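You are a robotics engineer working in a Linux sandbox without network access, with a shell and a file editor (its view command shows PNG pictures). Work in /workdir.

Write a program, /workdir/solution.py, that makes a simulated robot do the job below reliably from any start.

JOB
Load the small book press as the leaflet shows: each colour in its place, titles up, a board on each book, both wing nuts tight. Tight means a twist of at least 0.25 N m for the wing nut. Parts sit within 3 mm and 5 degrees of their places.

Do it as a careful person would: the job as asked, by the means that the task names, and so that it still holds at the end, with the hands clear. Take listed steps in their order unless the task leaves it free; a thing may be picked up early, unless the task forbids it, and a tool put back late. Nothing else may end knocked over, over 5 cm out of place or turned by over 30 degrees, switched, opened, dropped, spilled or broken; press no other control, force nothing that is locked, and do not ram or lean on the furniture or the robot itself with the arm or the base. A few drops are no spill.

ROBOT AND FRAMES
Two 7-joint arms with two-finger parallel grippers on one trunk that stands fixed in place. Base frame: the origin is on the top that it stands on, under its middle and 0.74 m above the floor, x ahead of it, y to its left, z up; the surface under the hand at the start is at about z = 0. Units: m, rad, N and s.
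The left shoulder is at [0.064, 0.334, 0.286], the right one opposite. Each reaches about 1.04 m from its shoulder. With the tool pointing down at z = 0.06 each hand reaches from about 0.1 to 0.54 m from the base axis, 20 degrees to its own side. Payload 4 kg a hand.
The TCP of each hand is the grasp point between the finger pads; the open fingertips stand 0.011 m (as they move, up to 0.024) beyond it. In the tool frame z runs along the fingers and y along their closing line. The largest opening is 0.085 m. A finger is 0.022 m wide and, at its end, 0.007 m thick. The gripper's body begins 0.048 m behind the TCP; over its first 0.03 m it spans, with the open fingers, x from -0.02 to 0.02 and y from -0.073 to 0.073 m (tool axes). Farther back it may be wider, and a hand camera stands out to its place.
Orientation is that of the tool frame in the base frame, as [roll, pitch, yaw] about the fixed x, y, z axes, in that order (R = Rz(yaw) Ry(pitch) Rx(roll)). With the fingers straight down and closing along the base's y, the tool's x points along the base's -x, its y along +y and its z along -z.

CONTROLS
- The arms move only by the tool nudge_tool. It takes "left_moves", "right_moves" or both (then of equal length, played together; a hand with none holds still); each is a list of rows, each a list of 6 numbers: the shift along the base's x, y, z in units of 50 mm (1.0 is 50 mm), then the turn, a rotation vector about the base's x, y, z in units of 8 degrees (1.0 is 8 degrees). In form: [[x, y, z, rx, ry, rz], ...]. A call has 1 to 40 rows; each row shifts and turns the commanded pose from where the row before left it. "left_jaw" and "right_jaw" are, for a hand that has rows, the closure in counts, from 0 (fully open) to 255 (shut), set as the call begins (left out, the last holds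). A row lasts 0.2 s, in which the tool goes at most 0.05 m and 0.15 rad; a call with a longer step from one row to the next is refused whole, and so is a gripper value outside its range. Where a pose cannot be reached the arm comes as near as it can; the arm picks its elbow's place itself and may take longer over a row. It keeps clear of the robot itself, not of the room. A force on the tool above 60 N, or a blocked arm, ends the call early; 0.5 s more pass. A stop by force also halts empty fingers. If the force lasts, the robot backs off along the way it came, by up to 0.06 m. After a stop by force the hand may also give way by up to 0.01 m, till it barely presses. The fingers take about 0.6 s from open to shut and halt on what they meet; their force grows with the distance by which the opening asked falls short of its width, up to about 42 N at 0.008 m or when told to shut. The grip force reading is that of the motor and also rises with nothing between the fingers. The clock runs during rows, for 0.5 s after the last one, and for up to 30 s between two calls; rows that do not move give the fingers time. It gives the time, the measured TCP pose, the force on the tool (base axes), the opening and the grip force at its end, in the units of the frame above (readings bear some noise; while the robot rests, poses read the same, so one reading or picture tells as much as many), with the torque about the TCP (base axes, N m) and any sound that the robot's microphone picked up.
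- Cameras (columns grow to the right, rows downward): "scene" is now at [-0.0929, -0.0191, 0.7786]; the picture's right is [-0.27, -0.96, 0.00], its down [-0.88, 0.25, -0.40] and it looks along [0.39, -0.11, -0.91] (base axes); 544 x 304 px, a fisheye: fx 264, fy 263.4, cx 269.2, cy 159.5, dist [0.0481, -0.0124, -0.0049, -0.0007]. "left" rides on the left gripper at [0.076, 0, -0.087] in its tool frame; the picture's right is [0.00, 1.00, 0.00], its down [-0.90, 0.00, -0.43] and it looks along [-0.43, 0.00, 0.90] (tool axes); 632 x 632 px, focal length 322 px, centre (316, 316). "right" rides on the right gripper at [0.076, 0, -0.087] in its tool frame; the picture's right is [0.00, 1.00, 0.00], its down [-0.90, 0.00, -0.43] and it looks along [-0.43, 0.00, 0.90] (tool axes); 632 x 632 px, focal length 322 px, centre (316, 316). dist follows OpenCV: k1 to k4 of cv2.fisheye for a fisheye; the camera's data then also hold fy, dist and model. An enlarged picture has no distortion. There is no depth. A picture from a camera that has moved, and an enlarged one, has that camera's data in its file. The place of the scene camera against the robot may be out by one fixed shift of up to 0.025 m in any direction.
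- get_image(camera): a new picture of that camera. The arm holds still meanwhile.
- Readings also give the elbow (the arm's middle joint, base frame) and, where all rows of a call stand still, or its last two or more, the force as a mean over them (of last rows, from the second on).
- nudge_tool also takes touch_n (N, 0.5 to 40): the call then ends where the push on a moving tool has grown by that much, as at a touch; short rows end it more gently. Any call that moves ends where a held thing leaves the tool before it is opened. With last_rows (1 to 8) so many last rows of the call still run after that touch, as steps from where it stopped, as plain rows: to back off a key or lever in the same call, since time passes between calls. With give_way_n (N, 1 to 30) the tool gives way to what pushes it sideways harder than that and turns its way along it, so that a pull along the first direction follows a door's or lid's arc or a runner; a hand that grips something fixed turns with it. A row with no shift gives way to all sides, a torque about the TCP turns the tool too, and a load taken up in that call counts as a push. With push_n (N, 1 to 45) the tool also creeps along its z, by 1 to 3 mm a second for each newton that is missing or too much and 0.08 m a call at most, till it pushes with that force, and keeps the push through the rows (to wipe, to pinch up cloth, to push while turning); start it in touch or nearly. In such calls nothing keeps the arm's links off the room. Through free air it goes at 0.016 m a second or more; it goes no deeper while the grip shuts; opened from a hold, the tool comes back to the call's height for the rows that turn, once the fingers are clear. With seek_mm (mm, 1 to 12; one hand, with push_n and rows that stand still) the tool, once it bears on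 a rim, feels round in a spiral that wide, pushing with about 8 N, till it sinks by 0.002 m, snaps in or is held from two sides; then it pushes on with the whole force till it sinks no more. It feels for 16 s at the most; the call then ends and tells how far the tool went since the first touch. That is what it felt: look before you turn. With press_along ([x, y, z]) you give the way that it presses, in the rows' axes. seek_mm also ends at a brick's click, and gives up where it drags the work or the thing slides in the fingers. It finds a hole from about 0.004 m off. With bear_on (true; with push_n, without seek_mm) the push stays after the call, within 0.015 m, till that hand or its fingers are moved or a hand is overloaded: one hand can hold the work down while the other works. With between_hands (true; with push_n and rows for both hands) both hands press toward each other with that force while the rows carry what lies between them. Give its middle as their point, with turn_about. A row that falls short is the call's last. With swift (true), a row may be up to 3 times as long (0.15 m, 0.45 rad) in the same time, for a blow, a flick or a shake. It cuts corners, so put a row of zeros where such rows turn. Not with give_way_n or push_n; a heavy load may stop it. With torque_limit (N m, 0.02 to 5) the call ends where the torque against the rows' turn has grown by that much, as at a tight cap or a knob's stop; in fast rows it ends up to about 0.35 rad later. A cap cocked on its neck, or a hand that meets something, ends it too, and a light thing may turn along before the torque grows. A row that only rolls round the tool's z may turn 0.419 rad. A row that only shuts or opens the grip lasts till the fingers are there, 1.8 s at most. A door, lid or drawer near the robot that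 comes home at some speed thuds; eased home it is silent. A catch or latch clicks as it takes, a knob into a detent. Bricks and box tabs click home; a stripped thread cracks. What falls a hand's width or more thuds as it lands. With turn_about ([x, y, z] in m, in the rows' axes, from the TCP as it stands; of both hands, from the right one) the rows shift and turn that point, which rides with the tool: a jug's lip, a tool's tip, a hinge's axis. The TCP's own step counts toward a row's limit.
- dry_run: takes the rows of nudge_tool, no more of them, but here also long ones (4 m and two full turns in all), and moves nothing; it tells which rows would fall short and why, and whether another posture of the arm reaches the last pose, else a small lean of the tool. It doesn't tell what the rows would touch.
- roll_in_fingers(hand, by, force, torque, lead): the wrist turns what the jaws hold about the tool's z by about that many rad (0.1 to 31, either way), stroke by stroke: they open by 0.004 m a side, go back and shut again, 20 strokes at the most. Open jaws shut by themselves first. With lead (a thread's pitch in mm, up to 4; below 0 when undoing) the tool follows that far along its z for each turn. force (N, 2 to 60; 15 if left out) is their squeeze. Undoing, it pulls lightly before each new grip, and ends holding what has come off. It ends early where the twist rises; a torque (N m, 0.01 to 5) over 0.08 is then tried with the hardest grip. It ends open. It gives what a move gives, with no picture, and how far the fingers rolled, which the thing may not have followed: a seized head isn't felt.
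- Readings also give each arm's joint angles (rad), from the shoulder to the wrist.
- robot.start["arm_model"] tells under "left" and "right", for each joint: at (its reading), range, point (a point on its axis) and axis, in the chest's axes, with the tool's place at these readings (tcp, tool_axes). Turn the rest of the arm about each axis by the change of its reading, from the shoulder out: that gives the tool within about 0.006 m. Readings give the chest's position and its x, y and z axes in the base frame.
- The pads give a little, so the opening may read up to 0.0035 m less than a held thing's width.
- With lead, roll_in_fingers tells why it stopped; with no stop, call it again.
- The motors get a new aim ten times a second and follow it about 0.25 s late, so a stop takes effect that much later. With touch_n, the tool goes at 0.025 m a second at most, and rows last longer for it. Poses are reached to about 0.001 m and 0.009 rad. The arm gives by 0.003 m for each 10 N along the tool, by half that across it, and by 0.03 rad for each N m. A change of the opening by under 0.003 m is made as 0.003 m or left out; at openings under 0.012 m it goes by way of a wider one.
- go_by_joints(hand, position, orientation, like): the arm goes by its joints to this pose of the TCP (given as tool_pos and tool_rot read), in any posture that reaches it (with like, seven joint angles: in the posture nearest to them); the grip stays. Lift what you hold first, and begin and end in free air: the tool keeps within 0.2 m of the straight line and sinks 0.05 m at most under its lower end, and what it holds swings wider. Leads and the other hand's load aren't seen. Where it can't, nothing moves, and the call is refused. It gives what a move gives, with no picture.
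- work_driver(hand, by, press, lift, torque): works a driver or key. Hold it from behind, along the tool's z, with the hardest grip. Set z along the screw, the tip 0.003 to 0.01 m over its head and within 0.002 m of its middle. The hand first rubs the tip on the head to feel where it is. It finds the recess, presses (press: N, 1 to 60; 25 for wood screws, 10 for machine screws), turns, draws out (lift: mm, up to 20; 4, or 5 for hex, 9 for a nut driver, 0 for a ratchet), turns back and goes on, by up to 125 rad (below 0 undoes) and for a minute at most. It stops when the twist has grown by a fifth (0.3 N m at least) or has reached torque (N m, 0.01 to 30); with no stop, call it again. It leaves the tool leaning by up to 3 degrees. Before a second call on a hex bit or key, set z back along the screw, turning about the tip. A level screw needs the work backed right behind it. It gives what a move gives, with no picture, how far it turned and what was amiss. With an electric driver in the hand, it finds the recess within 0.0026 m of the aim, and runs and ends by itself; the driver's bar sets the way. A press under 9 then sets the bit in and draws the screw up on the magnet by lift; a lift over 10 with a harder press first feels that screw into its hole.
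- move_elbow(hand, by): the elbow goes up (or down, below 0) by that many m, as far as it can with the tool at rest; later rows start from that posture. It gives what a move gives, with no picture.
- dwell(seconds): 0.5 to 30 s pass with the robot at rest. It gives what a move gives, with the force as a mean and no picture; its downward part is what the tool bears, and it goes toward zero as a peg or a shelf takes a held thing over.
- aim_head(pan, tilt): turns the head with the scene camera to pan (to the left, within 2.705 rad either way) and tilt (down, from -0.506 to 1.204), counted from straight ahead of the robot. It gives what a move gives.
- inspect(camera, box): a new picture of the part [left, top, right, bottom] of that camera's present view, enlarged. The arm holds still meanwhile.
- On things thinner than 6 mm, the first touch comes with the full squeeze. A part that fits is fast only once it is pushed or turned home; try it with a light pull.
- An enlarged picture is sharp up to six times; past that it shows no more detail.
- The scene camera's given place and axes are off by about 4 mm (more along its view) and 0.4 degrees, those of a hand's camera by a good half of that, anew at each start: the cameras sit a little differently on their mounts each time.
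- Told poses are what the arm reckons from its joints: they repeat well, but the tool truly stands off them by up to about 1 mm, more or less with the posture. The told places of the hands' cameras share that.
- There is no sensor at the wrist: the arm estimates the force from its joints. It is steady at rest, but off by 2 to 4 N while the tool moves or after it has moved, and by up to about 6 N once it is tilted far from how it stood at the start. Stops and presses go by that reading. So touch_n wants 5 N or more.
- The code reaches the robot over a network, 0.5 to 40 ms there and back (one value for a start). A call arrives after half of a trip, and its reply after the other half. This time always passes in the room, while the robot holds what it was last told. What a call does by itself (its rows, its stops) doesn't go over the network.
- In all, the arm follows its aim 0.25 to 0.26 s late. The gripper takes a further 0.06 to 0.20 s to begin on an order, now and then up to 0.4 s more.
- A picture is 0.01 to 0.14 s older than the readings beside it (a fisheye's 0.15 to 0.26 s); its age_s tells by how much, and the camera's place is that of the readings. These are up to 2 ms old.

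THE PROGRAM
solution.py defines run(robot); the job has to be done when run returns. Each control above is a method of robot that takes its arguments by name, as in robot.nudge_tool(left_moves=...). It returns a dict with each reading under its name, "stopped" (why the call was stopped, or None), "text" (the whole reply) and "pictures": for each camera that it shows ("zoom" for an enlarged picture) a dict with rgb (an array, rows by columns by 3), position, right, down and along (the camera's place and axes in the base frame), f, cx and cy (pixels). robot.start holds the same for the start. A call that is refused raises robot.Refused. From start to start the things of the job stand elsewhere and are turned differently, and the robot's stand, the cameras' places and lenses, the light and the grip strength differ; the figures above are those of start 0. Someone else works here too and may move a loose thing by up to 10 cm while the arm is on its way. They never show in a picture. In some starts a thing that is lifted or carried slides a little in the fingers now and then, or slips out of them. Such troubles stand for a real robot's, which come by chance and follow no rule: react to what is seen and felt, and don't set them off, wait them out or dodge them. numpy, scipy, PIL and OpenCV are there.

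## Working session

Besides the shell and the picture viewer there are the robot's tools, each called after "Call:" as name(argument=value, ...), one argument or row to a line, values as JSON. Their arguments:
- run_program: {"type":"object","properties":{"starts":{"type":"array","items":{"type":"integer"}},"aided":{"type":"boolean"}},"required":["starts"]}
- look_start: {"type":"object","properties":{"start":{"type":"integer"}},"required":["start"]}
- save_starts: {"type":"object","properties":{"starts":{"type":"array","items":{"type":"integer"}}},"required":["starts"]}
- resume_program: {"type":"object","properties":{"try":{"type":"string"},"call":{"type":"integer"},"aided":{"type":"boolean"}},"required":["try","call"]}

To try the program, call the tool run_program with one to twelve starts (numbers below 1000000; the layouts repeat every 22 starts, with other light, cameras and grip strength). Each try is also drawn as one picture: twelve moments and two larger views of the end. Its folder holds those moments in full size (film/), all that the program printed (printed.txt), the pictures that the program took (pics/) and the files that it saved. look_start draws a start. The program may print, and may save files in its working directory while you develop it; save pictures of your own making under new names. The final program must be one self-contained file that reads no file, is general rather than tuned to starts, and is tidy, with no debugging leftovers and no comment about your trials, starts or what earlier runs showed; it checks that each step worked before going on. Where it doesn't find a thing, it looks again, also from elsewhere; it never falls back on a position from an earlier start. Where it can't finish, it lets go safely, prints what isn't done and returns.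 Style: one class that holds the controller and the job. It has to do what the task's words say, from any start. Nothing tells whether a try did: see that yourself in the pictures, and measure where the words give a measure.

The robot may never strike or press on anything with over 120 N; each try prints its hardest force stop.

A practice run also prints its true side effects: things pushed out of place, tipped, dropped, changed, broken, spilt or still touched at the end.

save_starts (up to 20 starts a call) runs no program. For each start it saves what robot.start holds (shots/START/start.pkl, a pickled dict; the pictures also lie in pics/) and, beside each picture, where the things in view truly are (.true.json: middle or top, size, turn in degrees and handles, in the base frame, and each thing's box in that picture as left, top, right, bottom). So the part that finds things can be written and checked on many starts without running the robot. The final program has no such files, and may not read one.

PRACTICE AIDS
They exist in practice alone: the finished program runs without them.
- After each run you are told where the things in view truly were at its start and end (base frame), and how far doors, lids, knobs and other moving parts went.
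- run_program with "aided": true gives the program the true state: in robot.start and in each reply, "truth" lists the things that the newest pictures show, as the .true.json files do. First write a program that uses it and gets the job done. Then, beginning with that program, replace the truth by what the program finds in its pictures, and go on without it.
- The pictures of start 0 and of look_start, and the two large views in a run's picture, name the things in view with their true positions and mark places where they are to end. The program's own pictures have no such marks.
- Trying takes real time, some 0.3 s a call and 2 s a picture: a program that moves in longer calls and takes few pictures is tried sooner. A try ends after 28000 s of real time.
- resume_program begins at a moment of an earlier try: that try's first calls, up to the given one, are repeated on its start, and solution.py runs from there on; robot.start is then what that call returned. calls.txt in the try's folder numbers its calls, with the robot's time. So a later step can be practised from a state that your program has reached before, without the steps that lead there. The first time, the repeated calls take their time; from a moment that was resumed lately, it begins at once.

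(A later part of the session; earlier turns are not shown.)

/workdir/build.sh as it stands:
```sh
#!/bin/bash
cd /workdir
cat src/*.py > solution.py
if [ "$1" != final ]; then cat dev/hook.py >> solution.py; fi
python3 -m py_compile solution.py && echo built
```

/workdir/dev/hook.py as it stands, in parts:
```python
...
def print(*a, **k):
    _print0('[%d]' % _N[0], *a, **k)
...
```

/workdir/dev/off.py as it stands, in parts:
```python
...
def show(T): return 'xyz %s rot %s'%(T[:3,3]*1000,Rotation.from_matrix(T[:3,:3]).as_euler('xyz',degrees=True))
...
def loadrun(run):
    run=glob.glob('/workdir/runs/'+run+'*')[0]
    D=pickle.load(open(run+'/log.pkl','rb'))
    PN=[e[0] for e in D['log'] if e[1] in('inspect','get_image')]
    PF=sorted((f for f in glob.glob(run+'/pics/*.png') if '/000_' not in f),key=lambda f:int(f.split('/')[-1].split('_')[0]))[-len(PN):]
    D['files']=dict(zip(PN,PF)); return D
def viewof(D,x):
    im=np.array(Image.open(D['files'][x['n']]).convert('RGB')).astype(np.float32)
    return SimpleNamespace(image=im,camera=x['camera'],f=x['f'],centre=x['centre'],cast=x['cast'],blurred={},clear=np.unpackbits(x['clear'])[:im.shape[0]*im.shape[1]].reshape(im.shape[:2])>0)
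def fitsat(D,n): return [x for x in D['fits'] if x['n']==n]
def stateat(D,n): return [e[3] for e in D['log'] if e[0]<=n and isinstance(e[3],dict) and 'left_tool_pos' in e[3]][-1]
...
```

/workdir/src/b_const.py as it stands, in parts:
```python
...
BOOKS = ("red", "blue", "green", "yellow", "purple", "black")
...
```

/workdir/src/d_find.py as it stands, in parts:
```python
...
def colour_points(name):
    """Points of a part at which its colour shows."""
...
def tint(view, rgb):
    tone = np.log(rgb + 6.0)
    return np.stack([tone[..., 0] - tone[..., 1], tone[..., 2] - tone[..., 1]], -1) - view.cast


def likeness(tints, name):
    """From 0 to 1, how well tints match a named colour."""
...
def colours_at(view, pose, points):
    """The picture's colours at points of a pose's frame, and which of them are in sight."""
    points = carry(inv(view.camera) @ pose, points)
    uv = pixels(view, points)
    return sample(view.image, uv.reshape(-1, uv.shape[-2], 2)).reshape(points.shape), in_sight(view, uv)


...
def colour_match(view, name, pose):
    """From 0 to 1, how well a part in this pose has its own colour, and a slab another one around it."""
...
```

```bash
cd /workdir && ./build.sh
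```

```text
built
```

Call:
run_program(
  starts=[3,5,6,9,10],
  aided=true,
)

```text
start 3: the program ran to its end; ended at 1256 s after 825 calls; force stops 0; side effects: none; picture: runs/022_start3/film.png
truly, at the start (base frame, m): small book press middle [0.352, 0.204, 0.066], turned -38.0 degrees; miniature book middle [0.37, 0.47, 0.011], turned -88.0 degrees; pressing board middle [0.259, -0.026, 0.009], turned -91.0 degrees; miniature book middle [0.272, 0.552, 0.011], turned -93.0 degrees; pressing board middle [0.26, -0.108, 0.009], turned -88.0 degrees; miniature book middle [0.272, 0.388, 0.011], turned -89.0 degrees; pressing board middle [0.262, -0.19, 0.009], turned -86.0 degrees; miniature book middle [0.37, 0.388, 0.011], turned -88.0 degrees; pressing board middle [0.357, -0.024, 0.009], turned -91.0 degrees; miniature book middle [0.272, 0.47, 0.011], turned -93.0 degrees; pressing board middle [0.358, -0.106, 0.009], turned -88.0 degrees; miniature book middle [0.37, 0.552, 0.011], turned -89.0 degrees; pressing board middle [0.36, -0.188, 0.009], turned -86.0 degrees; press beam middle [0.441, -0.104, 0.013], turned -89.0 degrees; steel collar middle [0.45, 0.495, 0.009], turned -90.0 degrees; steel collar middle [0.45, 0.445, 0.009], turned -90.0 degrees
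truly, at the end (base frame, m): small book press middle [0.352, 0.204, 0.066], turned -38.0 degrees; miniature book middle [0.32, 0.231, 0.029], turned -38.0 degrees; pressing board middle [0.386, 0.18, 0.063], turned -38.0 degrees; miniature book middle [0.386, 0.178, 0.029], turned -38.0 degrees; pressing board middle [0.319, 0.231, 0.063], turned -38.0 degrees; miniature book middle [0.319, 0.231, 0.052], turned -38.0 degrees; pressing board middle [0.385, 0.178, 0.04], turned -38.0 degrees; miniature book middle [0.385, 0.179, 0.052], turned -38.0 degrees; pressing board middle [0.385, 0.179, 0.086], turned -38.0 degrees; miniature book middle [0.319, 0.231, 0.075], turned -38.0 degrees; pressing board middle [0.319, 0.23, 0.086], turned -38.0 degrees; miniature book middle [0.386, 0.179, 0.075], turned -37.0 degrees; pressing board middle [0.32, 0.231, 0.04], turned -38.0 degrees; press beam middle [0.351, 0.204, 0.099], turned -38.0 degrees; steel collar middle [0.271, 0.266, 0.113], turned -128.0 degrees; wing nut middle [0.433, 0.142, 0.13], turned -160.0 degrees
[41] survey 3s 17 least merit 0.69
[705]   stopped: in row 6 (left hand): the torque grew by the amount asked; the commanded pose is n
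[825] The press is loaded and both wing nuts are tight.
col 1.5,0.5/0.0/0.87 | g3.4@157 | g2.6@141 | g-0.2@85 | T0.03 | g0.1@102 | T0.42 | g-0.3@178 | T0.30 | g0.6@35 | g-0.5@111 | T0.45 | g-0.0@22 | T0.64 | g-0.7@45 | T0.69 least confirms [(0.74, 'col', 315), (0.8, 'col', 312), (0.82, 'boa', 106), (0.82, 'boa', 184)]
calls 825 cpu 21

start 5: the program ran to its end; ended at 1227 s after 624 calls; force stops 0; side effects: none; picture: runs/022_start5/film.png
truly, at the start (base frame, m): small book press middle [0.357, -0.136, 0.066], turned 176.0 degrees; miniature book middle [0.37, 0.12, 0.011], turned -88.0 degrees; pressing board middle [0.269, -0.375, 0.009], turned -92.0 degrees; miniature book middle [0.272, 0.202, 0.011], turned -93.0 degrees; pressing board middle [0.268, -0.457, 0.009], turned -89.0 degrees; miniature book middle [0.272, 0.038, 0.011], turned -89.0 degrees; pressing board middle [0.268, -0.539, 0.009], turned -87.0 degrees; miniature book middle [0.37, 0.038, 0.011], turned -88.0 degrees; pressing board middle [0.367, -0.375, 0.009], turned -92.0 degrees; miniature book middle [0.272, 0.12, 0.011], turned -93.0 degrees; pressing board middle [0.366, -0.457, 0.009], turned -89.0 degrees; miniature book middle [0.37, 0.202, 0.011], turned -89.0 degrees; pressing board middle [0.366, -0.539, 0.009], turned -87.0 degrees; press beam middle [0.449, -0.458, 0.013], turned -90.0 degrees; steel collar middle [0.45, 0.145, 0.009], turned -90.0 degrees; steel collar middle [0.45, 0.095, 0.009], turned -90.0 degrees
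truly, at the end (base frame, m): small book press middle [0.357, -0.136, 0.066], turned 176.0 degrees; miniature book middle [0.399, -0.138, 0.029], turned 177.0 degrees; pressing board middle [0.399, -0.139, 0.086], turned -4.0 degrees; miniature book middle [0.316, -0.131, 0.029], turned 176.0 degrees; miniature book middle [0.316, -0.132, 0.052], turned 176.0 degrees; pressing board middle [0.315, -0.132, 0.086], turned -4.0 degrees; pressing board middle [0.315, -0.132, 0.04], turned -4.0 degrees; miniature book middle [0.315, -0.132, 0.075], turned 176.0 degrees; pressing board middle [0.316, -0.132, 0.063], turned -4.0 degrees; press beam middle [0.357, -0.135, 0.104], turned -5.0 degrees; steel collar middle [0.446, 0.145, 0.009], turned -89.0 degrees; steel collar middle [0.45, 0.095, 0.009], turned -90.0 degrees; wing nut middle [0.45, 0.205, 0.016], turned -90.0 degrees; wing nut middle [0.45, 0.035, 0.016], turned -90.0 degrees; board tray middle [0.351, -0.457, 0.005], turned -90.0 degrees; book tray middle [0.355, 0.12, 0.005], turned -90.0 degrees
5 (right hand): the held thing left the tool; the commanded pose is now the
[93] Setback: the right hand did not get to its aim (stopped in row 5 (right hand): the held thing left the tool; the commanded pose is now the measured one).
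[101] hunt board [ 0.292 -0.537] 7s [([0.367, -0.456, 0.003], 0, 0.95), ([0.269, -0.456, 0.003], 0, 0.88)]
[179] Setback: the green is not where it was seen.
[188] hunt green [ 0.401 -0.118] 8s [([0.399, -0.141, 0.045], 0, 0.97)]
[325] Setback: the board is not where it was seen.
[333] hunt board [ 0.313 -0.594] 6s [([0.313, -0.617, -0.001], 5, 0.56), ([0.269, -0.375, 0.003], 0, 1.0)]
[347] Setback: the board is not where it was seen.
[355] hunt board [ 0.313 -0.604] 6s [([0.269, -0.375, 0.003], 0, 1.0)]
[386] survey 0s 6 least merit 0.65
[417]   stopped: in row 4 (right hand): the held thing left the tool; the commanded pose is now the
[417] Setback: the right hand did not get to its aim (stopped in row 4 (right hand): the held thing left the tool; the commanded pose is now the measured one).
[425] hunt beam [ 0.45  -0.456] 2s [([0.463, -0.452, 0.004], 0, 1.0)]
[462] Setback: the collar is not where it was seen.
[470] hunt collar [0.45  0.095] 3s [([0.45, 0.144, 0.004], 1, 0.92), ([0.45, 0.094, 0.005], 1, 0.92)]
[484] Setback: the collar is not where it was seen.
[492] hunt collar [0.451 0.094] 3s [([0.45, 0.145, 0.004], 1, 0.89), ([0.556, 0.203, 0.016], 85, 0.72)]
[506] Setback: the collar is not where it was seen.
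[514] hunt collar [0.45  0.144] 2s [([0.449, 0.143, 0.005], 15, 0.77), ([0.565, 0.206, 0.017], 95, 0.72)]
[529] Setback: the collar is not in the fingers.
[537] hunt collar [0.455 0.144] 2s [([0.446, 0.144, 0.004], 1, 0.93), ([0.556, 0.206, 0.016], 86, 0.67)]
[551] Setback: the collar is not where it was seen.
[559] hunt collar [0.447 0.144] 3s [([0.552, 0.232, 0.011], 33, 0.59), ([0.548, 0.185, 0.015], 87, 0.59)]
[573] Setback: the fingers met something beside the collar.
[589] Setback: the fingers met something beside the collar.
[605] Setback: the fingers met something beside the collar.
[621] Setback: the collar is not where it was seen.
[624] Not done: load the collar, load the collar, load the nut, load the nut, tighten the wing nuts.
blu 0.3,-1.5/0.3/0.92 | boa 0.4,-1.7/0.5/0.86 | gre 0.3,2.3/0.7/0.98 | gre -0.1,2.4/0.7/0.96 | boa 0.7,-1.3/0.3/0.87 | boa -1.7,0.6/0.4/0.98 | boa -0.9,-1.0/0.1/1.00 least confirms [(0.0, 'boa', 325), (0.0, 'boa', 347), (0.07, 'gre', 179), (0.23, 'col', 462)]
calls 624 cpu 66

start 6: the program ran to its end; ended at 1373 s after 871 calls; force stops 0; side effects: none; picture: runs/022_start6/film.png
truly, at the start (base frame, m): small book press middle [0.363, -0.11, 0.066], turned 59.0 degrees; miniature book middle [0.37, 0.17, 0.011], turned -88.0 degrees; pressing board middle [0.255, -0.332, 0.009], turned -88.0 degrees; miniature book middle [0.272, 0.252, 0.011], turned -93.0 degrees; pressing board middle [0.262, -0.414, 0.009], turned -85.0 degrees; miniature book middle [0.272, 0.088, 0.011], turned -89.0 degrees; pressing board middle [0.268, -0.495, 0.009], turned -83.0 degrees; miniature book middle [0.37, 0.088, 0.011], turned -88.0 degrees; pressing board middle [0.353, -0.324, 0.009], turned -88.0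 degrees; miniature book middle [0.272, 0.17, 0.011], turned -93.0 degrees; pressing board middle [0.359, -0.406, 0.009], turned -85.0 degrees; miniature book middle [0.37, 0.252, 0.011], turned -89.0 degrees; pressing board middle [0.366, -0.488, 0.009], turned -83.0 degrees; press beam middle [0.442, -0.4, 0.013], turned -86.0 degrees; steel collar middle [0.45, 0.195, 0.009], turned -90.0 degrees; steel collar middle [0.45, 0.145, 0.009], turned -90.0 degrees
truly, at the end (base frame, m): small book press middle [0.363, -0.11, 0.066], turned 59.0 degrees; miniature book middle [0.341, -0.147, 0.029], turned 59.0 degrees; pressing board middle [0.385, -0.075, 0.063], turned -120.0 degrees; miniature book middle [0.383, -0.075, 0.029], turned 59.0 degrees; pressing board middle [0.342, -0.147, 0.063], turned -120.0 degrees; miniature book middle [0.341, -0.146, 0.052], turned 59.0 degrees; pressing board middle [0.342, -0.147, 0.04], turned -121.0 degrees; miniature book middle [0.383, -0.075, 0.052], turned 59.0 degrees; pressing board middle [0.385, -0.075, 0.086], turned -121.0 degrees; miniature book middle [0.343, -0.146, 0.075], turned 59.0 degrees; pressing board middle [0.342, -0.147, 0.086], turned -121.0 degrees; miniature book middle [0.385, -0.074, 0.075], turned 60.0 degrees; pressing board middle [0.385, -0.075, 0.04], turned -121.0 degrees; press beam middle [0.363, -0.111, 0.099], turned 59.0 degrees; steel collar middle [0.416, -0.024, 0.113], turned -91.0 degrees; steel collar middle [0.312, -0.198, 0.113], turned -122.0 degrees
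[41] survey 3s 17 least merit 0.67
[871] The press is loaded and both wing nuts are tight.
pur -2.3,-0.1/0.6/0.98 | pur -2.0,-0.2/0.5/0.99 | col 0.9,-1.3/0.0/0.83 | col -0.3,-2.4/0.0/0.91 | g3.2@147 | g2.7@147 | g0.3@145 | T0.12 | g-0.1@88 | T0.36 | g-0.3@42 | T0.33 | g-0.1@21 | T0.69 | g-0.4@155 | T0.43 | g-0.1@1 | T0.92 | g-0.6@87 | T1.07 | g-0.3@180 | T0.84 least confirms [(0.79, 'pur', 209), (0.81, 'col', 339), (0.81, 'col', 360), (0.82, 'boa', 85)]
calls 871 cpu 22

start 9: the program ran to its end; ended at 1336 s after 805 calls; force stops 0; side effects: none; picture: runs/022_start9/film.png
truly, at the start (base frame, m): small book press middle [0.304, -0.16, 0.066], turned 117.0 degrees; miniature book middle [0.37, 0.12, 0.011], turned -88.0 degrees; pressing board middle [0.258, -0.376, 0.009], turned -89.0 degrees; miniature book middle [0.272, 0.202, 0.011], turned -93.0 degrees; pressing board middle [0.262, -0.458, 0.009], turned -86.0 degrees; miniature book middle [0.272, 0.038, 0.011], turned -89.0 degrees; pressing board middle [0.266, -0.54, 0.009], turned -84.0 degrees; miniature book middle [0.37, 0.038, 0.011], turned -88.0 degrees; pressing board middle [0.356, -0.371, 0.009], turned -89.0 degrees; miniature book middle [0.272, 0.12, 0.011], turned -93.0 degrees; pressing board middle [0.36, -0.453, 0.009], turned -86.0 degrees; miniature book middle [0.37, 0.202, 0.011], turned -89.0 degrees; pressing board middle [0.364, -0.535, 0.009], turned -84.0 degrees; press beam middle [0.443, -0.449, 0.013], turned -87.0 degrees; steel collar middle [0.45, 0.145, 0.009], turned -90.0 degrees; steel collar middle [0.45, 0.095, 0.009], turned -90.0 degrees
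truly, at the end (base frame, m): small book press middle [0.304, -0.16, 0.066], turned 118.0 degrees; miniature book middle [0.323, -0.197, 0.029], turned 118.0 degrees; pressing board middle [0.324, -0.197, 0.086], turned -63.0 degrees; pressing board middle [0.285, -0.123, 0.04], turned -62.0 degrees; miniature book middle [0.323, -0.197, 0.052], turned 117.0 degrees; pressing board middle [0.323, -0.197, 0.063], turned -63.0 degrees; miniature book middle [0.285, -0.123, 0.052], turned 118.0 degrees; pressing board middle [0.284, -0.122, 0.086], turned -62.0 degrees; miniature book middle [0.323, -0.197, 0.075], turned 117.0 degrees; pressing board middle [0.323, -0.197, 0.04], turned -63.0 degrees; miniature book middle [0.285, -0.123, 0.075], turned 118.0 degrees; pressing board middle [0.284, -0.123, 0.063], turned -63.0 degrees; press beam middle [0.304, -0.16, 0.1], turned 117.0 degrees; steel collar middle [0.351, -0.251, 0.113], turned -93.0 degrees; wing nut middle [0.257, -0.07, 0.129], turned -103.0 degrees; wing nut middle [0.351, -0.251, 0.13], turned -177.0 degrees
[41] survey 3s 17 least merit 0.71
[316]   stopped: in row 6 (left hand): the held thing left the tool; the commanded pose is now the 
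[316] Setback: the left hand did not get to its aim (stopped in row 6 (left hand): the held thing left the tool; the commanded pose is now the measured one).
[324] hunt collar [0.45  0.145] 3s [([0.45, 0.095, 0.004], 1, 0.99), ([0.444, 0.134, 0.004], 0, 0.96)]
[384]   stopped: in row 5 (left hand): the held thing left the tool; the commanded pose is now the 
[384] Setback: the left hand did not get to its aim (stopped in row 5 (left hand): the held thing left the tool; the commanded pose is now the measured one).
[392] hunt nut [0.45  0.034] 6s [([0.456, 0.034, 0.004], 1, 0.91), ([0.449, 0.205, 0.004], 0, 0.72)]
[805] The press is loaded and both wing nuts are tight.
boa -0.5,-1.3/0.1/0.91 | g3.3@117 | g2.8@121 | g-0.0@72 | T0.41 | g0.1@31 | T0.19 | g-0.8@4 | T0.48 | g-0.4@142 | T0.68 | g-0.1@3 | T0.62 least confirms [(0.79, 'nut', 470), (0.82, 'boa', 85), (0.82, 'boa', 104), (0.82, 'boa', 164)]
calls 805 cpu 30

start 10: the program ran to its end; ended at 1355 s after 838 calls; force stops 0; side effects: none; picture: runs/022_start10/film.png
truly, at the start (base frame, m): small book press middle [0.375, -0.13, 0.066], turned -101.0 degrees; miniature book middle [0.37, 0.17, 0.011], turned -88.0 degrees; pressing board middle [0.256, -0.332, 0.009], turned -95.0 degrees; miniature book middle [0.272, 0.252, 0.011], turned -93.0 degrees; pressing board middle [0.252, -0.414, 0.009], turned -92.0 degrees; miniature book middle [0.272, 0.088, 0.011], turned -89.0 degrees; pressing board middle [0.248, -0.496, 0.009], turned -90.0 degrees; miniature book middle [0.37, 0.088, 0.011], turned -88.0 degrees; pressing board middle [0.353, -0.337, 0.009], turned -95.0 degrees; miniature book middle [0.272, 0.17, 0.011], turned -93.0 degrees; pressing board middle [0.35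, -0.419, 0.009], turned -92.0 degrees; miniature book middle [0.37, 0.252, 0.011], turned -89.0 degrees; pressing board middle [0.346, -0.501, 0.009], turned -90.0 degrees; press beam middle [0.432, -0.423, 0.013], turned -93.0 degrees; steel collar middle [0.45, 0.195, 0.009], turned -90.0 degrees; steel collar middle [0.45, 0.145, 0.009], turned -90.0 degrees
truly, at the end (base frame, m): small book press middle [0.375, -0.13, 0.066], turned -101.0 degrees; miniature book middle [0.384, -0.089, 0.029], turned -101.0 degrees; pressing board middle [0.383, -0.089, 0.04], turned -101.0 degrees; miniature book middle [0.369, -0.172, 0.029], turned -101.0 degrees; pressing board middle [0.383, -0.089, 0.063], turned -101.0 degrees; miniature book middle [0.383, -0.089, 0.052], turned -101.0 degrees; pressing board middle [0.383, -0.089, 0.086], turned -101.0 degrees; miniature book middle [0.368, -0.172, 0.052], turned -101.0 degrees; pressing board middle [0.368, -0.172, 0.04], turned -101.0 degrees; miniature book middle [0.383, -0.089, 0.075], turned -101.0 degrees; pressing board middle [0.367, -0.172, 0.063], turned -101.0 degrees; miniature book middle [0.368, -0.172, 0.075], turned -101.0 degrees; pressing board middle [0.366, -0.172, 0.086], turned -101.0 degrees; press beam middle [0.375, -0.13, 0.1], turned 79.0 degrees; steel collar middle [0.394, -0.03, 0.113], turned -102.0 degrees; steel collar middle [0.356, -0.231, 0.113], turned -102.0 degrees
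[41] survey 3s 17 least merit 0.67
[312]   stopped: in row 5 (left hand): the held thing left the tool; the commanded pose is now the 
[312] Setback: the left hand did not get to its aim (stopped in row 5 (left hand): the held thing left the tool; the commanded pose is now the measured one).
[320] hunt collar [0.451 0.146] 3s [([0.45, 0.196, 0.005], 3, 0.94), ([0.444, 0.14, 0.004], 2, 0.93)]
[374] Setback: the nut is not where it was seen.
[382] hunt nut [0.451 0.085] 8s [([0.366, 0.11, 0.004], 0, 0.92), ([0.451, 0.256, 0.004], 0, 0.67)]
[838] The press is loaded and both wing nuts are tight.
g3.2@169 | g2.7@81 | g-0.1@142 | T0.16 | g0.1@20 | T0.25 | g-0.2@72 | T0.56 | g-0.3@117 | T0.24 | g-0.4@49 | T0.75 | g-0.5@47 | T0.78 | g-0.2@48 | T1.01 least confirms [(0.0, 'nut', 374), (0.57, 'col', 334), (0.61, 'col', 310), (0.75, 'col', 331)]
calls 838 cpu 31
```

```bash
cd /workdir && python3 dev/rep.py 022_start5 l 433 462 | cut -c1-200 | grep -v dry_run | tail -20; python3 dev/rep.py 022_start5 c3 179 325 456 459 462 484
```

```text
442 r 2 d [-0.7 -0.8  0. ] [-0.   0.2  0.2] {} -> [ 354.5 -169.4  190.6] [-179.5   -0.4   -3.6] w33.9 F [2.5, 1.6, 1.7] T [-0.21, 0.31, -0.03] 
443 r 5 d [  0.1   0.2 -16.6] [-0.   0.2 -0.2] {'touch_n': 10} -> [ 354.7 -169.1  173.8] [-179.4   -0.4   -3.6] w33.9 F [1.9, 0.6, -0.8] T [-0.15, 0.31, 0.05] 
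444 get_image {'camera': 'right'} 
445 inspect {'camera': 'right', 'box': [91, 0, 321, 230]} 
446 r 3 d [ 2.8 34.7 -4.6] [-0.  -0.4 -1. ] {} -> [ 357.1 -134.4  168.8] [-179.4   -0.2   -4.5] w33.9 F [1.2, 3.7, 3.2] T [-0.5, 0.09, -0.13] 
447 r 2 d [ 0.3 -0.  -4.4] [-0.2 -0.4 -0.2] {} -> [ 357.5 -134.5  165. ] [-179.6   -0.7   -4.6] w33.9 F [3.4, 2.1, -0.5] T [-0.43, 0.24, -0.11] 
448 r 11 d [-0.1  0.1 -9.1] [ 0.   0.1 -0.1] {'touch_n': 7} -> [ 357.7 -133.9  155.3] [-179.6   -0.7   -5. ] w33.9 F [1.3, 2.0, 2.4] T [-0.35, 0.04, -0.14] 
449 r 12 d [  0.   -0.  -32.5] [-0.  0.  0.] {'touch_n': 10} -> [ 357.9 -134.2  125.1] [-179.8   -0.3   -4.8] w33.9 F [2.4, 1.4, 7.4] T [-0.4, 0.51, 0.05] 
450 r 7 d [ 0.  0. -5.] [ 0. -0. -0.] {'touch_n': 7} -> [ 357.6 -133.9  124.9] [-179.9   -0.7   -4.7] w33.9 F [2.5, 2.4, 3.1] T [-0.5, 0.22, -0.15] stopped in row 5 (right hand): the force on the tool
451 r 3 d [0. 0. 0.] [0. 0. 0.] {'right_jaw': 129} -> [ 357.5 -133.9  125. ] [-179.9   -0.7   -5.2] w42.0 F [1.2, 2.5, 2.7] T [-0.43, 0.18, -0.06] 
452 r 5 d [ 0.  0. 70.] [-0. -0.  0.] {} -> [ 356.8 -134.2  194.6] [-179.9   -0.7   -5.2] w42.0 F [2.1, 0.9, 1.2] T [-0.31, 0.16, -0.06] 
453 inspect {'camera': 'right', 'box': [156, 79, 472, 395]} 
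454 r 15 d [ -26.8 -329.8   75.4] [-0.1  0.7  5.2] {'right_jaw': 0} -> [ 330.6 -464.4  269.5] [-179.6   -0.1    0.1] w85.2 F [1.2, 1.8, -0.2] T [-0.29, 0.19, -0.13] 
456 l 9 d [ 120.1 -100.3  -79.9] [  0.1   0.1 -30. ] {'left_jaw': 153} -> [450.2  93.5 189.2] [-179.7    0.   -30.4] w33.9 F [0.2, 1.6, 1.0] T [-0.26, 0.24, -0.04] 
457 l 2 d [-0.1  0.6  0. ] [-0.3  0.2  0.4] {} -> [450.2  93.7 190.4] [179.8   0.  -29.9] w33.9 F [0.9, 1.3, 1.5] T [-0.22, 0.3, -0.02] 
458 l 20 d [ -0.1   0.4 -90.9] [ 0.2 -0.1 -0.1] {'touch_n': 10} -> [450.2  94.7  98.8] [179.8   0.  -29.9] w33.9 F [-1.4, 0.5, 1.2] T [-0.05, -0.14, 0.18] 
459 inspect {'camera': 'left', 'box': [252, 238, 378, 364]} 
460 l 2 d [-0.1  0.8  0.4] [ 0. -0. -0.] {} -> [450.3  94.6  99.1] [179.8   0.  -29.9] w33.9 F [-1.4, 0.5, 1.1] T [-0.05, -0.14, 0.19] 
461 l 19 d [ -0.2   0.3 -69.3] [ 0.2 -0.1 -0.1] {'touch_n': 7} -> [449.6  95.3  30.4] [-179.7    0.   -29.9] w33.9 F [-0.7, 0.2, 1.3] T [-0.15, -0.2, 0.09] 
462 inspect {'camera': 'left', 'box': [226, 276, 404, 454]} 
no picture 456
```

View /workdir/dev/m.png

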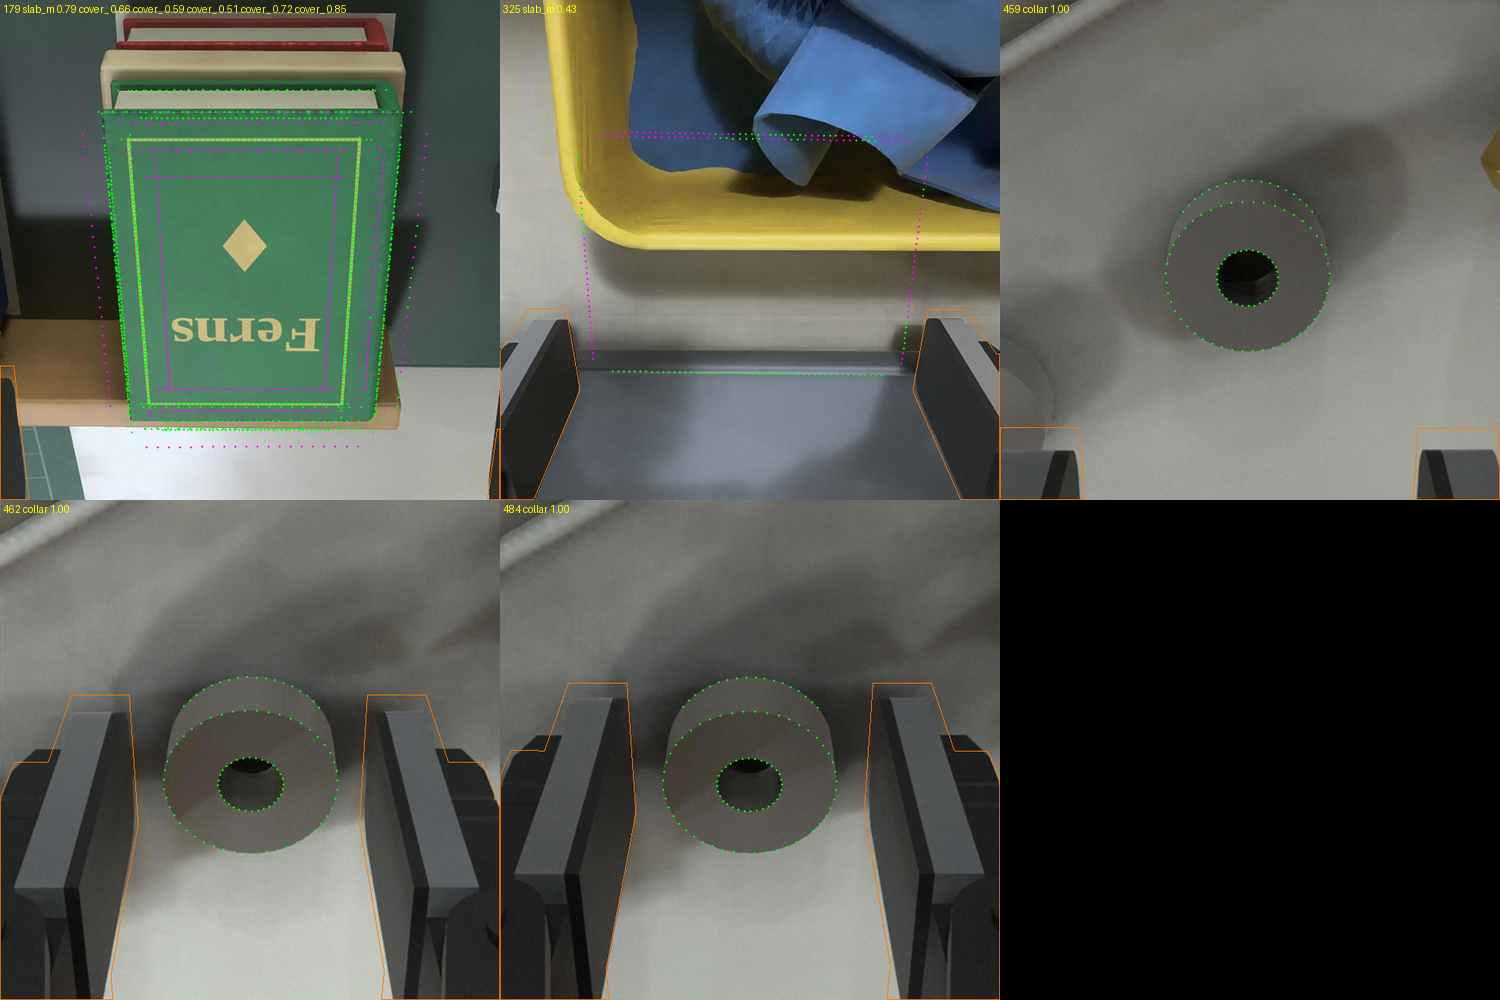

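```bash
cd /workdir && cat > dev/t16.py <<'E'
exec(open('/workdir/dev/off.py').read())
D=loadrun('022_start5')
for n,name,a,r in D['log']:
    if n in (400,444,453,470):
        print(n,[(t['name'][-5:],t['centre'],t['yaw'],t['tilt'],t['foot_top_z']) for t in r.get('truth',[]) if t['centre'][2]>0.07])
for n,nm in((179,'green'),(459,'collar'),(462,'collar')):
    x=fitsat(D,n)[-1]; v=viewof(D,x); rgb,seen=colours_at(v,x['pose'],colour_points(nm)); t=np.median(rgb[seen],0)
    print(n,t,tint(v,t),v.cast,colour_match(v,nm,x['pose']),[(k,round(float(likeness(tint(v,t),k)),2)) for k in BOOKS])
for x in D['fits']:
    if 433<x['n']<456: print(x['n'],x['model'][:10],round(x['support'],2),show(x['pose']))
E
python3 dev/t16.py; python3 dev/rep.py 022_start5 c3 444 445 453 570 573 439
```

```text
400 [('board', [0.399, -0.139, 0.086], -4.0, 0, [0.082, 0.091]), ('board', [0.316, -0.132, 0.093], -4.0, 0, [0.088, 0.098]), (' book', [0.4, -0.138, 0.075], 176.0, 0, [0.068, 0.082]), (' book', [0.315, -0.133, 0.075], 176.0, 0, [0.068, 0.082])]
444 [('board', [0.399, -0.139, 0.086], -4.0, 0, [0.082, 0.091]), ('board', [0.315, -0.132, 0.086], -4.0, 0, [0.082, 0.091]), (' book', [0.4, -0.138, 0.075], 176.0, 0, [0.068, 0.082]), (' book', [0.315, -0.132, 0.075], 176.0, 0, [0.068, 0.082]), (' beam', [0.354, -0.17, 0.153], -3.0, 0, [0.143, 0.162])]
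453 [('board', [0.399, -0.139, 0.086], -4.0, 0, [0.081, 0.091]), ('board', [0.315, -0.132, 0.086], -4.0, 0, [0.082, 0.091]), (' book', [0.4, -0.137, 0.075], 176.0, 0, [0.068, 0.082]), (' book', [0.315, -0.132, 0.075], 176.0, 0, [0.068, 0.082]), (' beam', [0.357, -0.135, 0.104], -5.0, 4, [0.087, 0.121])]
470 [('board', [0.399, -0.139, 0.086], -4.0, 0, [0.081, 0.091]), ('board', [0.315, -0.132, 0.086], -4.0, 0, [0.082, 0.091]), (' book', [0.4, -0.137, 0.075], 176.0, 0, [0.068, 0.082]), (' book', [0.315, -0.132, 0.075], 176.0, 0, [0.068, 0.082]), (' beam', [0.357, -0.135, 0.104], -5.0, 4, [0.087, 0.121])]
179 [130.5  156.34 111.48] [-0.13 -0.36] [-0.04  0.04] 0.08088169991970062 [('red', 0.0), ('blue', 0.0), ('green', 0.08), ('yellow', 0.09), ('purple', 0.0), ('black', 0.0)]
459 [81.37 79.82 74.18] [ 0.03 -0.07] [-0.02 -0.  ] 0.7572222948074341 [('red', 0.01), ('blue', 0.01), ('green', 0.01), ('yellow', 0.01), ('purple', 0.02), ('black', 0.76)]
462 [80.21 75.56 66.73] [ 0.07 -0.11] [-0.02 -0.  ] 0.23498743772506714 [('red', 0.02), ('blue', 0.01), ('green', 0.01), ('yellow', 0.02), ('purple', 0.01), ('black', 0.23)]
436 slab_model 1.0 xyz [ 463.13 -452.19    3.95] rot [ 0.06  0.05 85.49]
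439 slab_model 1.0 xyz [ 462.85 -451.99    4.2 ] rot [-0.    0.1  85.45]
444 slab_model 0.9 xyz [ 354.4  -168.48  144.27] rot [ -0.17  -0.16 177.24]
444 press_mode 0.98 xyz [ 357.05 -134.01   -0.15] rot [  0.     0.   176.12]
445 PressLoade 1.0 xyz [ 357.2  -133.92   -0.15] rot [  0.     0.   176.12]
453 press_mode 0.77 xyz [ 357.51 -134.41   -0.19] rot [ -0.01  -0.   176.36]
453 slab_model 0.74 xyz [ 357.15 -134.51   90.84] rot [ -0.01  -0.01 175.93]
```

View /workdir/dev/m.png

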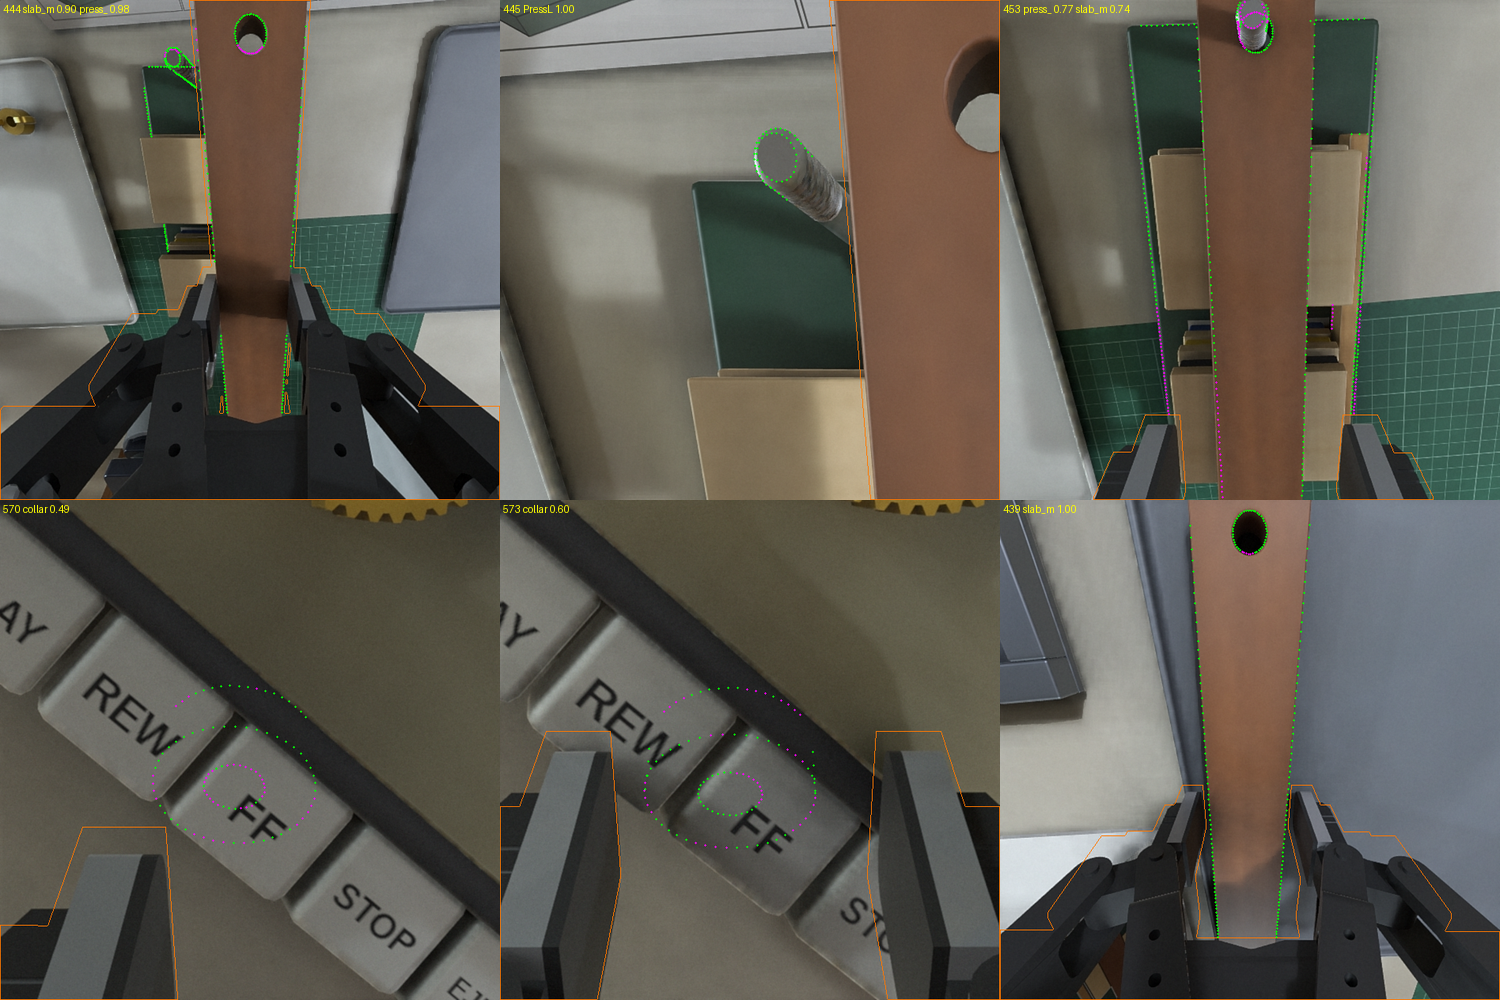

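```bash
cd /workdir && cat > dev/t17.py <<'E'
exec(open('/workdir/dev/off.py').read())
import collections
S=collections.defaultdict(list); T=collections.defaultdict(list)
for run in sorted(glob.glob('runs/019*')+glob.glob('runs/02[1-9]*')):
    D=loadrun(run[5:]); L={e[0]:e for e in D['log']}
    for n in sorted({x['n'] for x in D['fits']}):
        if L[n][1]!='inspect': continue
        F=[x for x in fitsat(D,n) if x['model'][:4] in('slab','cove','coll','nut_') and x['model'][:6]!='nut_on']
        if not F: continue
        x=max([f for f in F if f['model']==F[-1]['model']],key=lambda f:f['support']); h=L[n][2]['camera']; st=stateat(D,n)
        if st[h+'_grip_force']>5 or x['pose'][2,3]>0.02: continue
        z=st[h+'_tool_pos'][2]; k=(x['model'][:6],'far' if z>0.2 else 'mid' if z>0.07 else 'near')
        S[k].append((round(float(x['support']),2),run[5:8]+run[14:],n))
        if k[0]=='collar' and x['support']>0.8:
            v=viewof(D,x); rgb,seen=colours_at(v,x['pose'],colour_points('collar')); T['c'].append(tint(v,np.median(rgb[seen],0)))
        if k[0]=='nut_mo' and x['support']>0.65:
            v=viewof(D,x); rgb,seen=colours_at(v,x['pose'],colour_points('nut')); T['n'].append(tint(v,np.median(rgb[seen],0)))
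for k in sorted(S): print(k,len(S[k]),'median %.2f'%np.median([s[0] for s in S[k]]),sorted(S[k])[:7])
for k in T: print(k,np.percentile(T[k],[0,5,50,95,100],axis=0).T)
E
python3 dev/t17.py
```

```text
('collar', 'far') 20 median 0.96 [(0.85, '0213', 40), (0.89, '0223', 40), (0.89, '0226', 41), (0.9, '0213', 38), (0.9, '0217', 41), (0.9, '0226', 38), (0.91, '0223', 39)]
('collar', 'mid') 27 median 1.00 [(0.49, '0225', 570), (0.5, '0225', 586), (0.55, '0225', 602), (0.58, '0225', 525), (0.61, '0225', 618), (0.91, '02210', 331), (0.91, '0223', 337)]
('collar', 'near') 27 median 1.00 [(0.55, '0225', 605), (0.56, '0225', 621), (0.58, '0225', 589), (0.6, '0225', 573), (0.62, '0225', 528), (0.89, '02210', 334), (1.0, '0198', 370)]
('cover_', 'far') 62 median 0.99 [(0.29, '0213', 224), (0.34, '0213', 222), (0.37, '0213', 277), (0.89, '0217', 31), (0.9, '0211', 38), (0.91, '0213', 32), (0.91, '0214', 32)]
('cover_', 'mid') 58 median 1.00 [(0.87, '0226', 206), (0.98, '0225', 47), (0.99, '02210', 46), (1.0, '0198', 46), (1.0, '0198', 65), (1.0, '0198', 126), (1.0, '0198', 145)]
('cover_', 'near') 57 median 1.00 [(0.19, '0198', 148), (0.87, '0226', 209), (0.91, '0226', 255), (0.98, '02210', 129), (0.99, '0213', 49), (0.99, '0217', 129), (0.99, '02210', 148)]
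('nut_mo', 'far') 21 median 0.71 [(0.4, '0225', 41), (0.65, '0225', 39), (0.66, '0198', 38), (0.67, '02210', 38), (0.67, '0226', 39), (0.67, '0226', 40), (0.68, '0213', 41)]
('nut_mo', 'mid') 19 median 0.89 [(0.02, '02210', 374), (0.8, '0198', 408), (0.81, '0211', 395), (0.82, '02210', 456), (0.83, '0226', 378), (0.86, '0217', 421), (0.87, '0214', 514)]
('nut_mo', 'near') 18 median 0.85 [(0.79, '0229', 470), (0.81, '0198', 411), (0.82, '0229', 406), (0.83, '0217', 360), (0.83, '0226', 443), (0.84, '0211', 398), (0.84, '02210', 396)]
('slab_m', 'far') 83 median 1.00 [(0.27, '0213', 227), (0.3, '0213', 220), (0.33, '0213', 221), (0.33, '0213', 226), (0.34, '0213', 275), (0.35, '0213', 225), (0.37, '0213', 223)]
('slab_m', 'mid') 76 median 0.82 [(0.36, '0211', 114), (0.38, '0213', 286), (0.46, '0225', 322), (0.48, '0225', 344), (0.75, '0213', 150), (0.8, '0225', 244), (0.82, '0198', 106)]
('slab_m', 'near') 75 median 0.90 [(0.2, '0214', 191), (0.23, '0213', 111), (0.42, '0225', 347), (0.43, '0225', 325), (0.69, '0225', 266), (0.75, '0213', 153), (0.76, '0211', 296)]
n [[ 0.17  0.18  0.23  0.27  0.27]
 [-0.92 -0.89 -0.84 -0.7  -0.65]]
c [[-0.01  0.    0.04  0.06  0.08]
 [-0.12 -0.09 -0.05 -0.    0.01]]
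```

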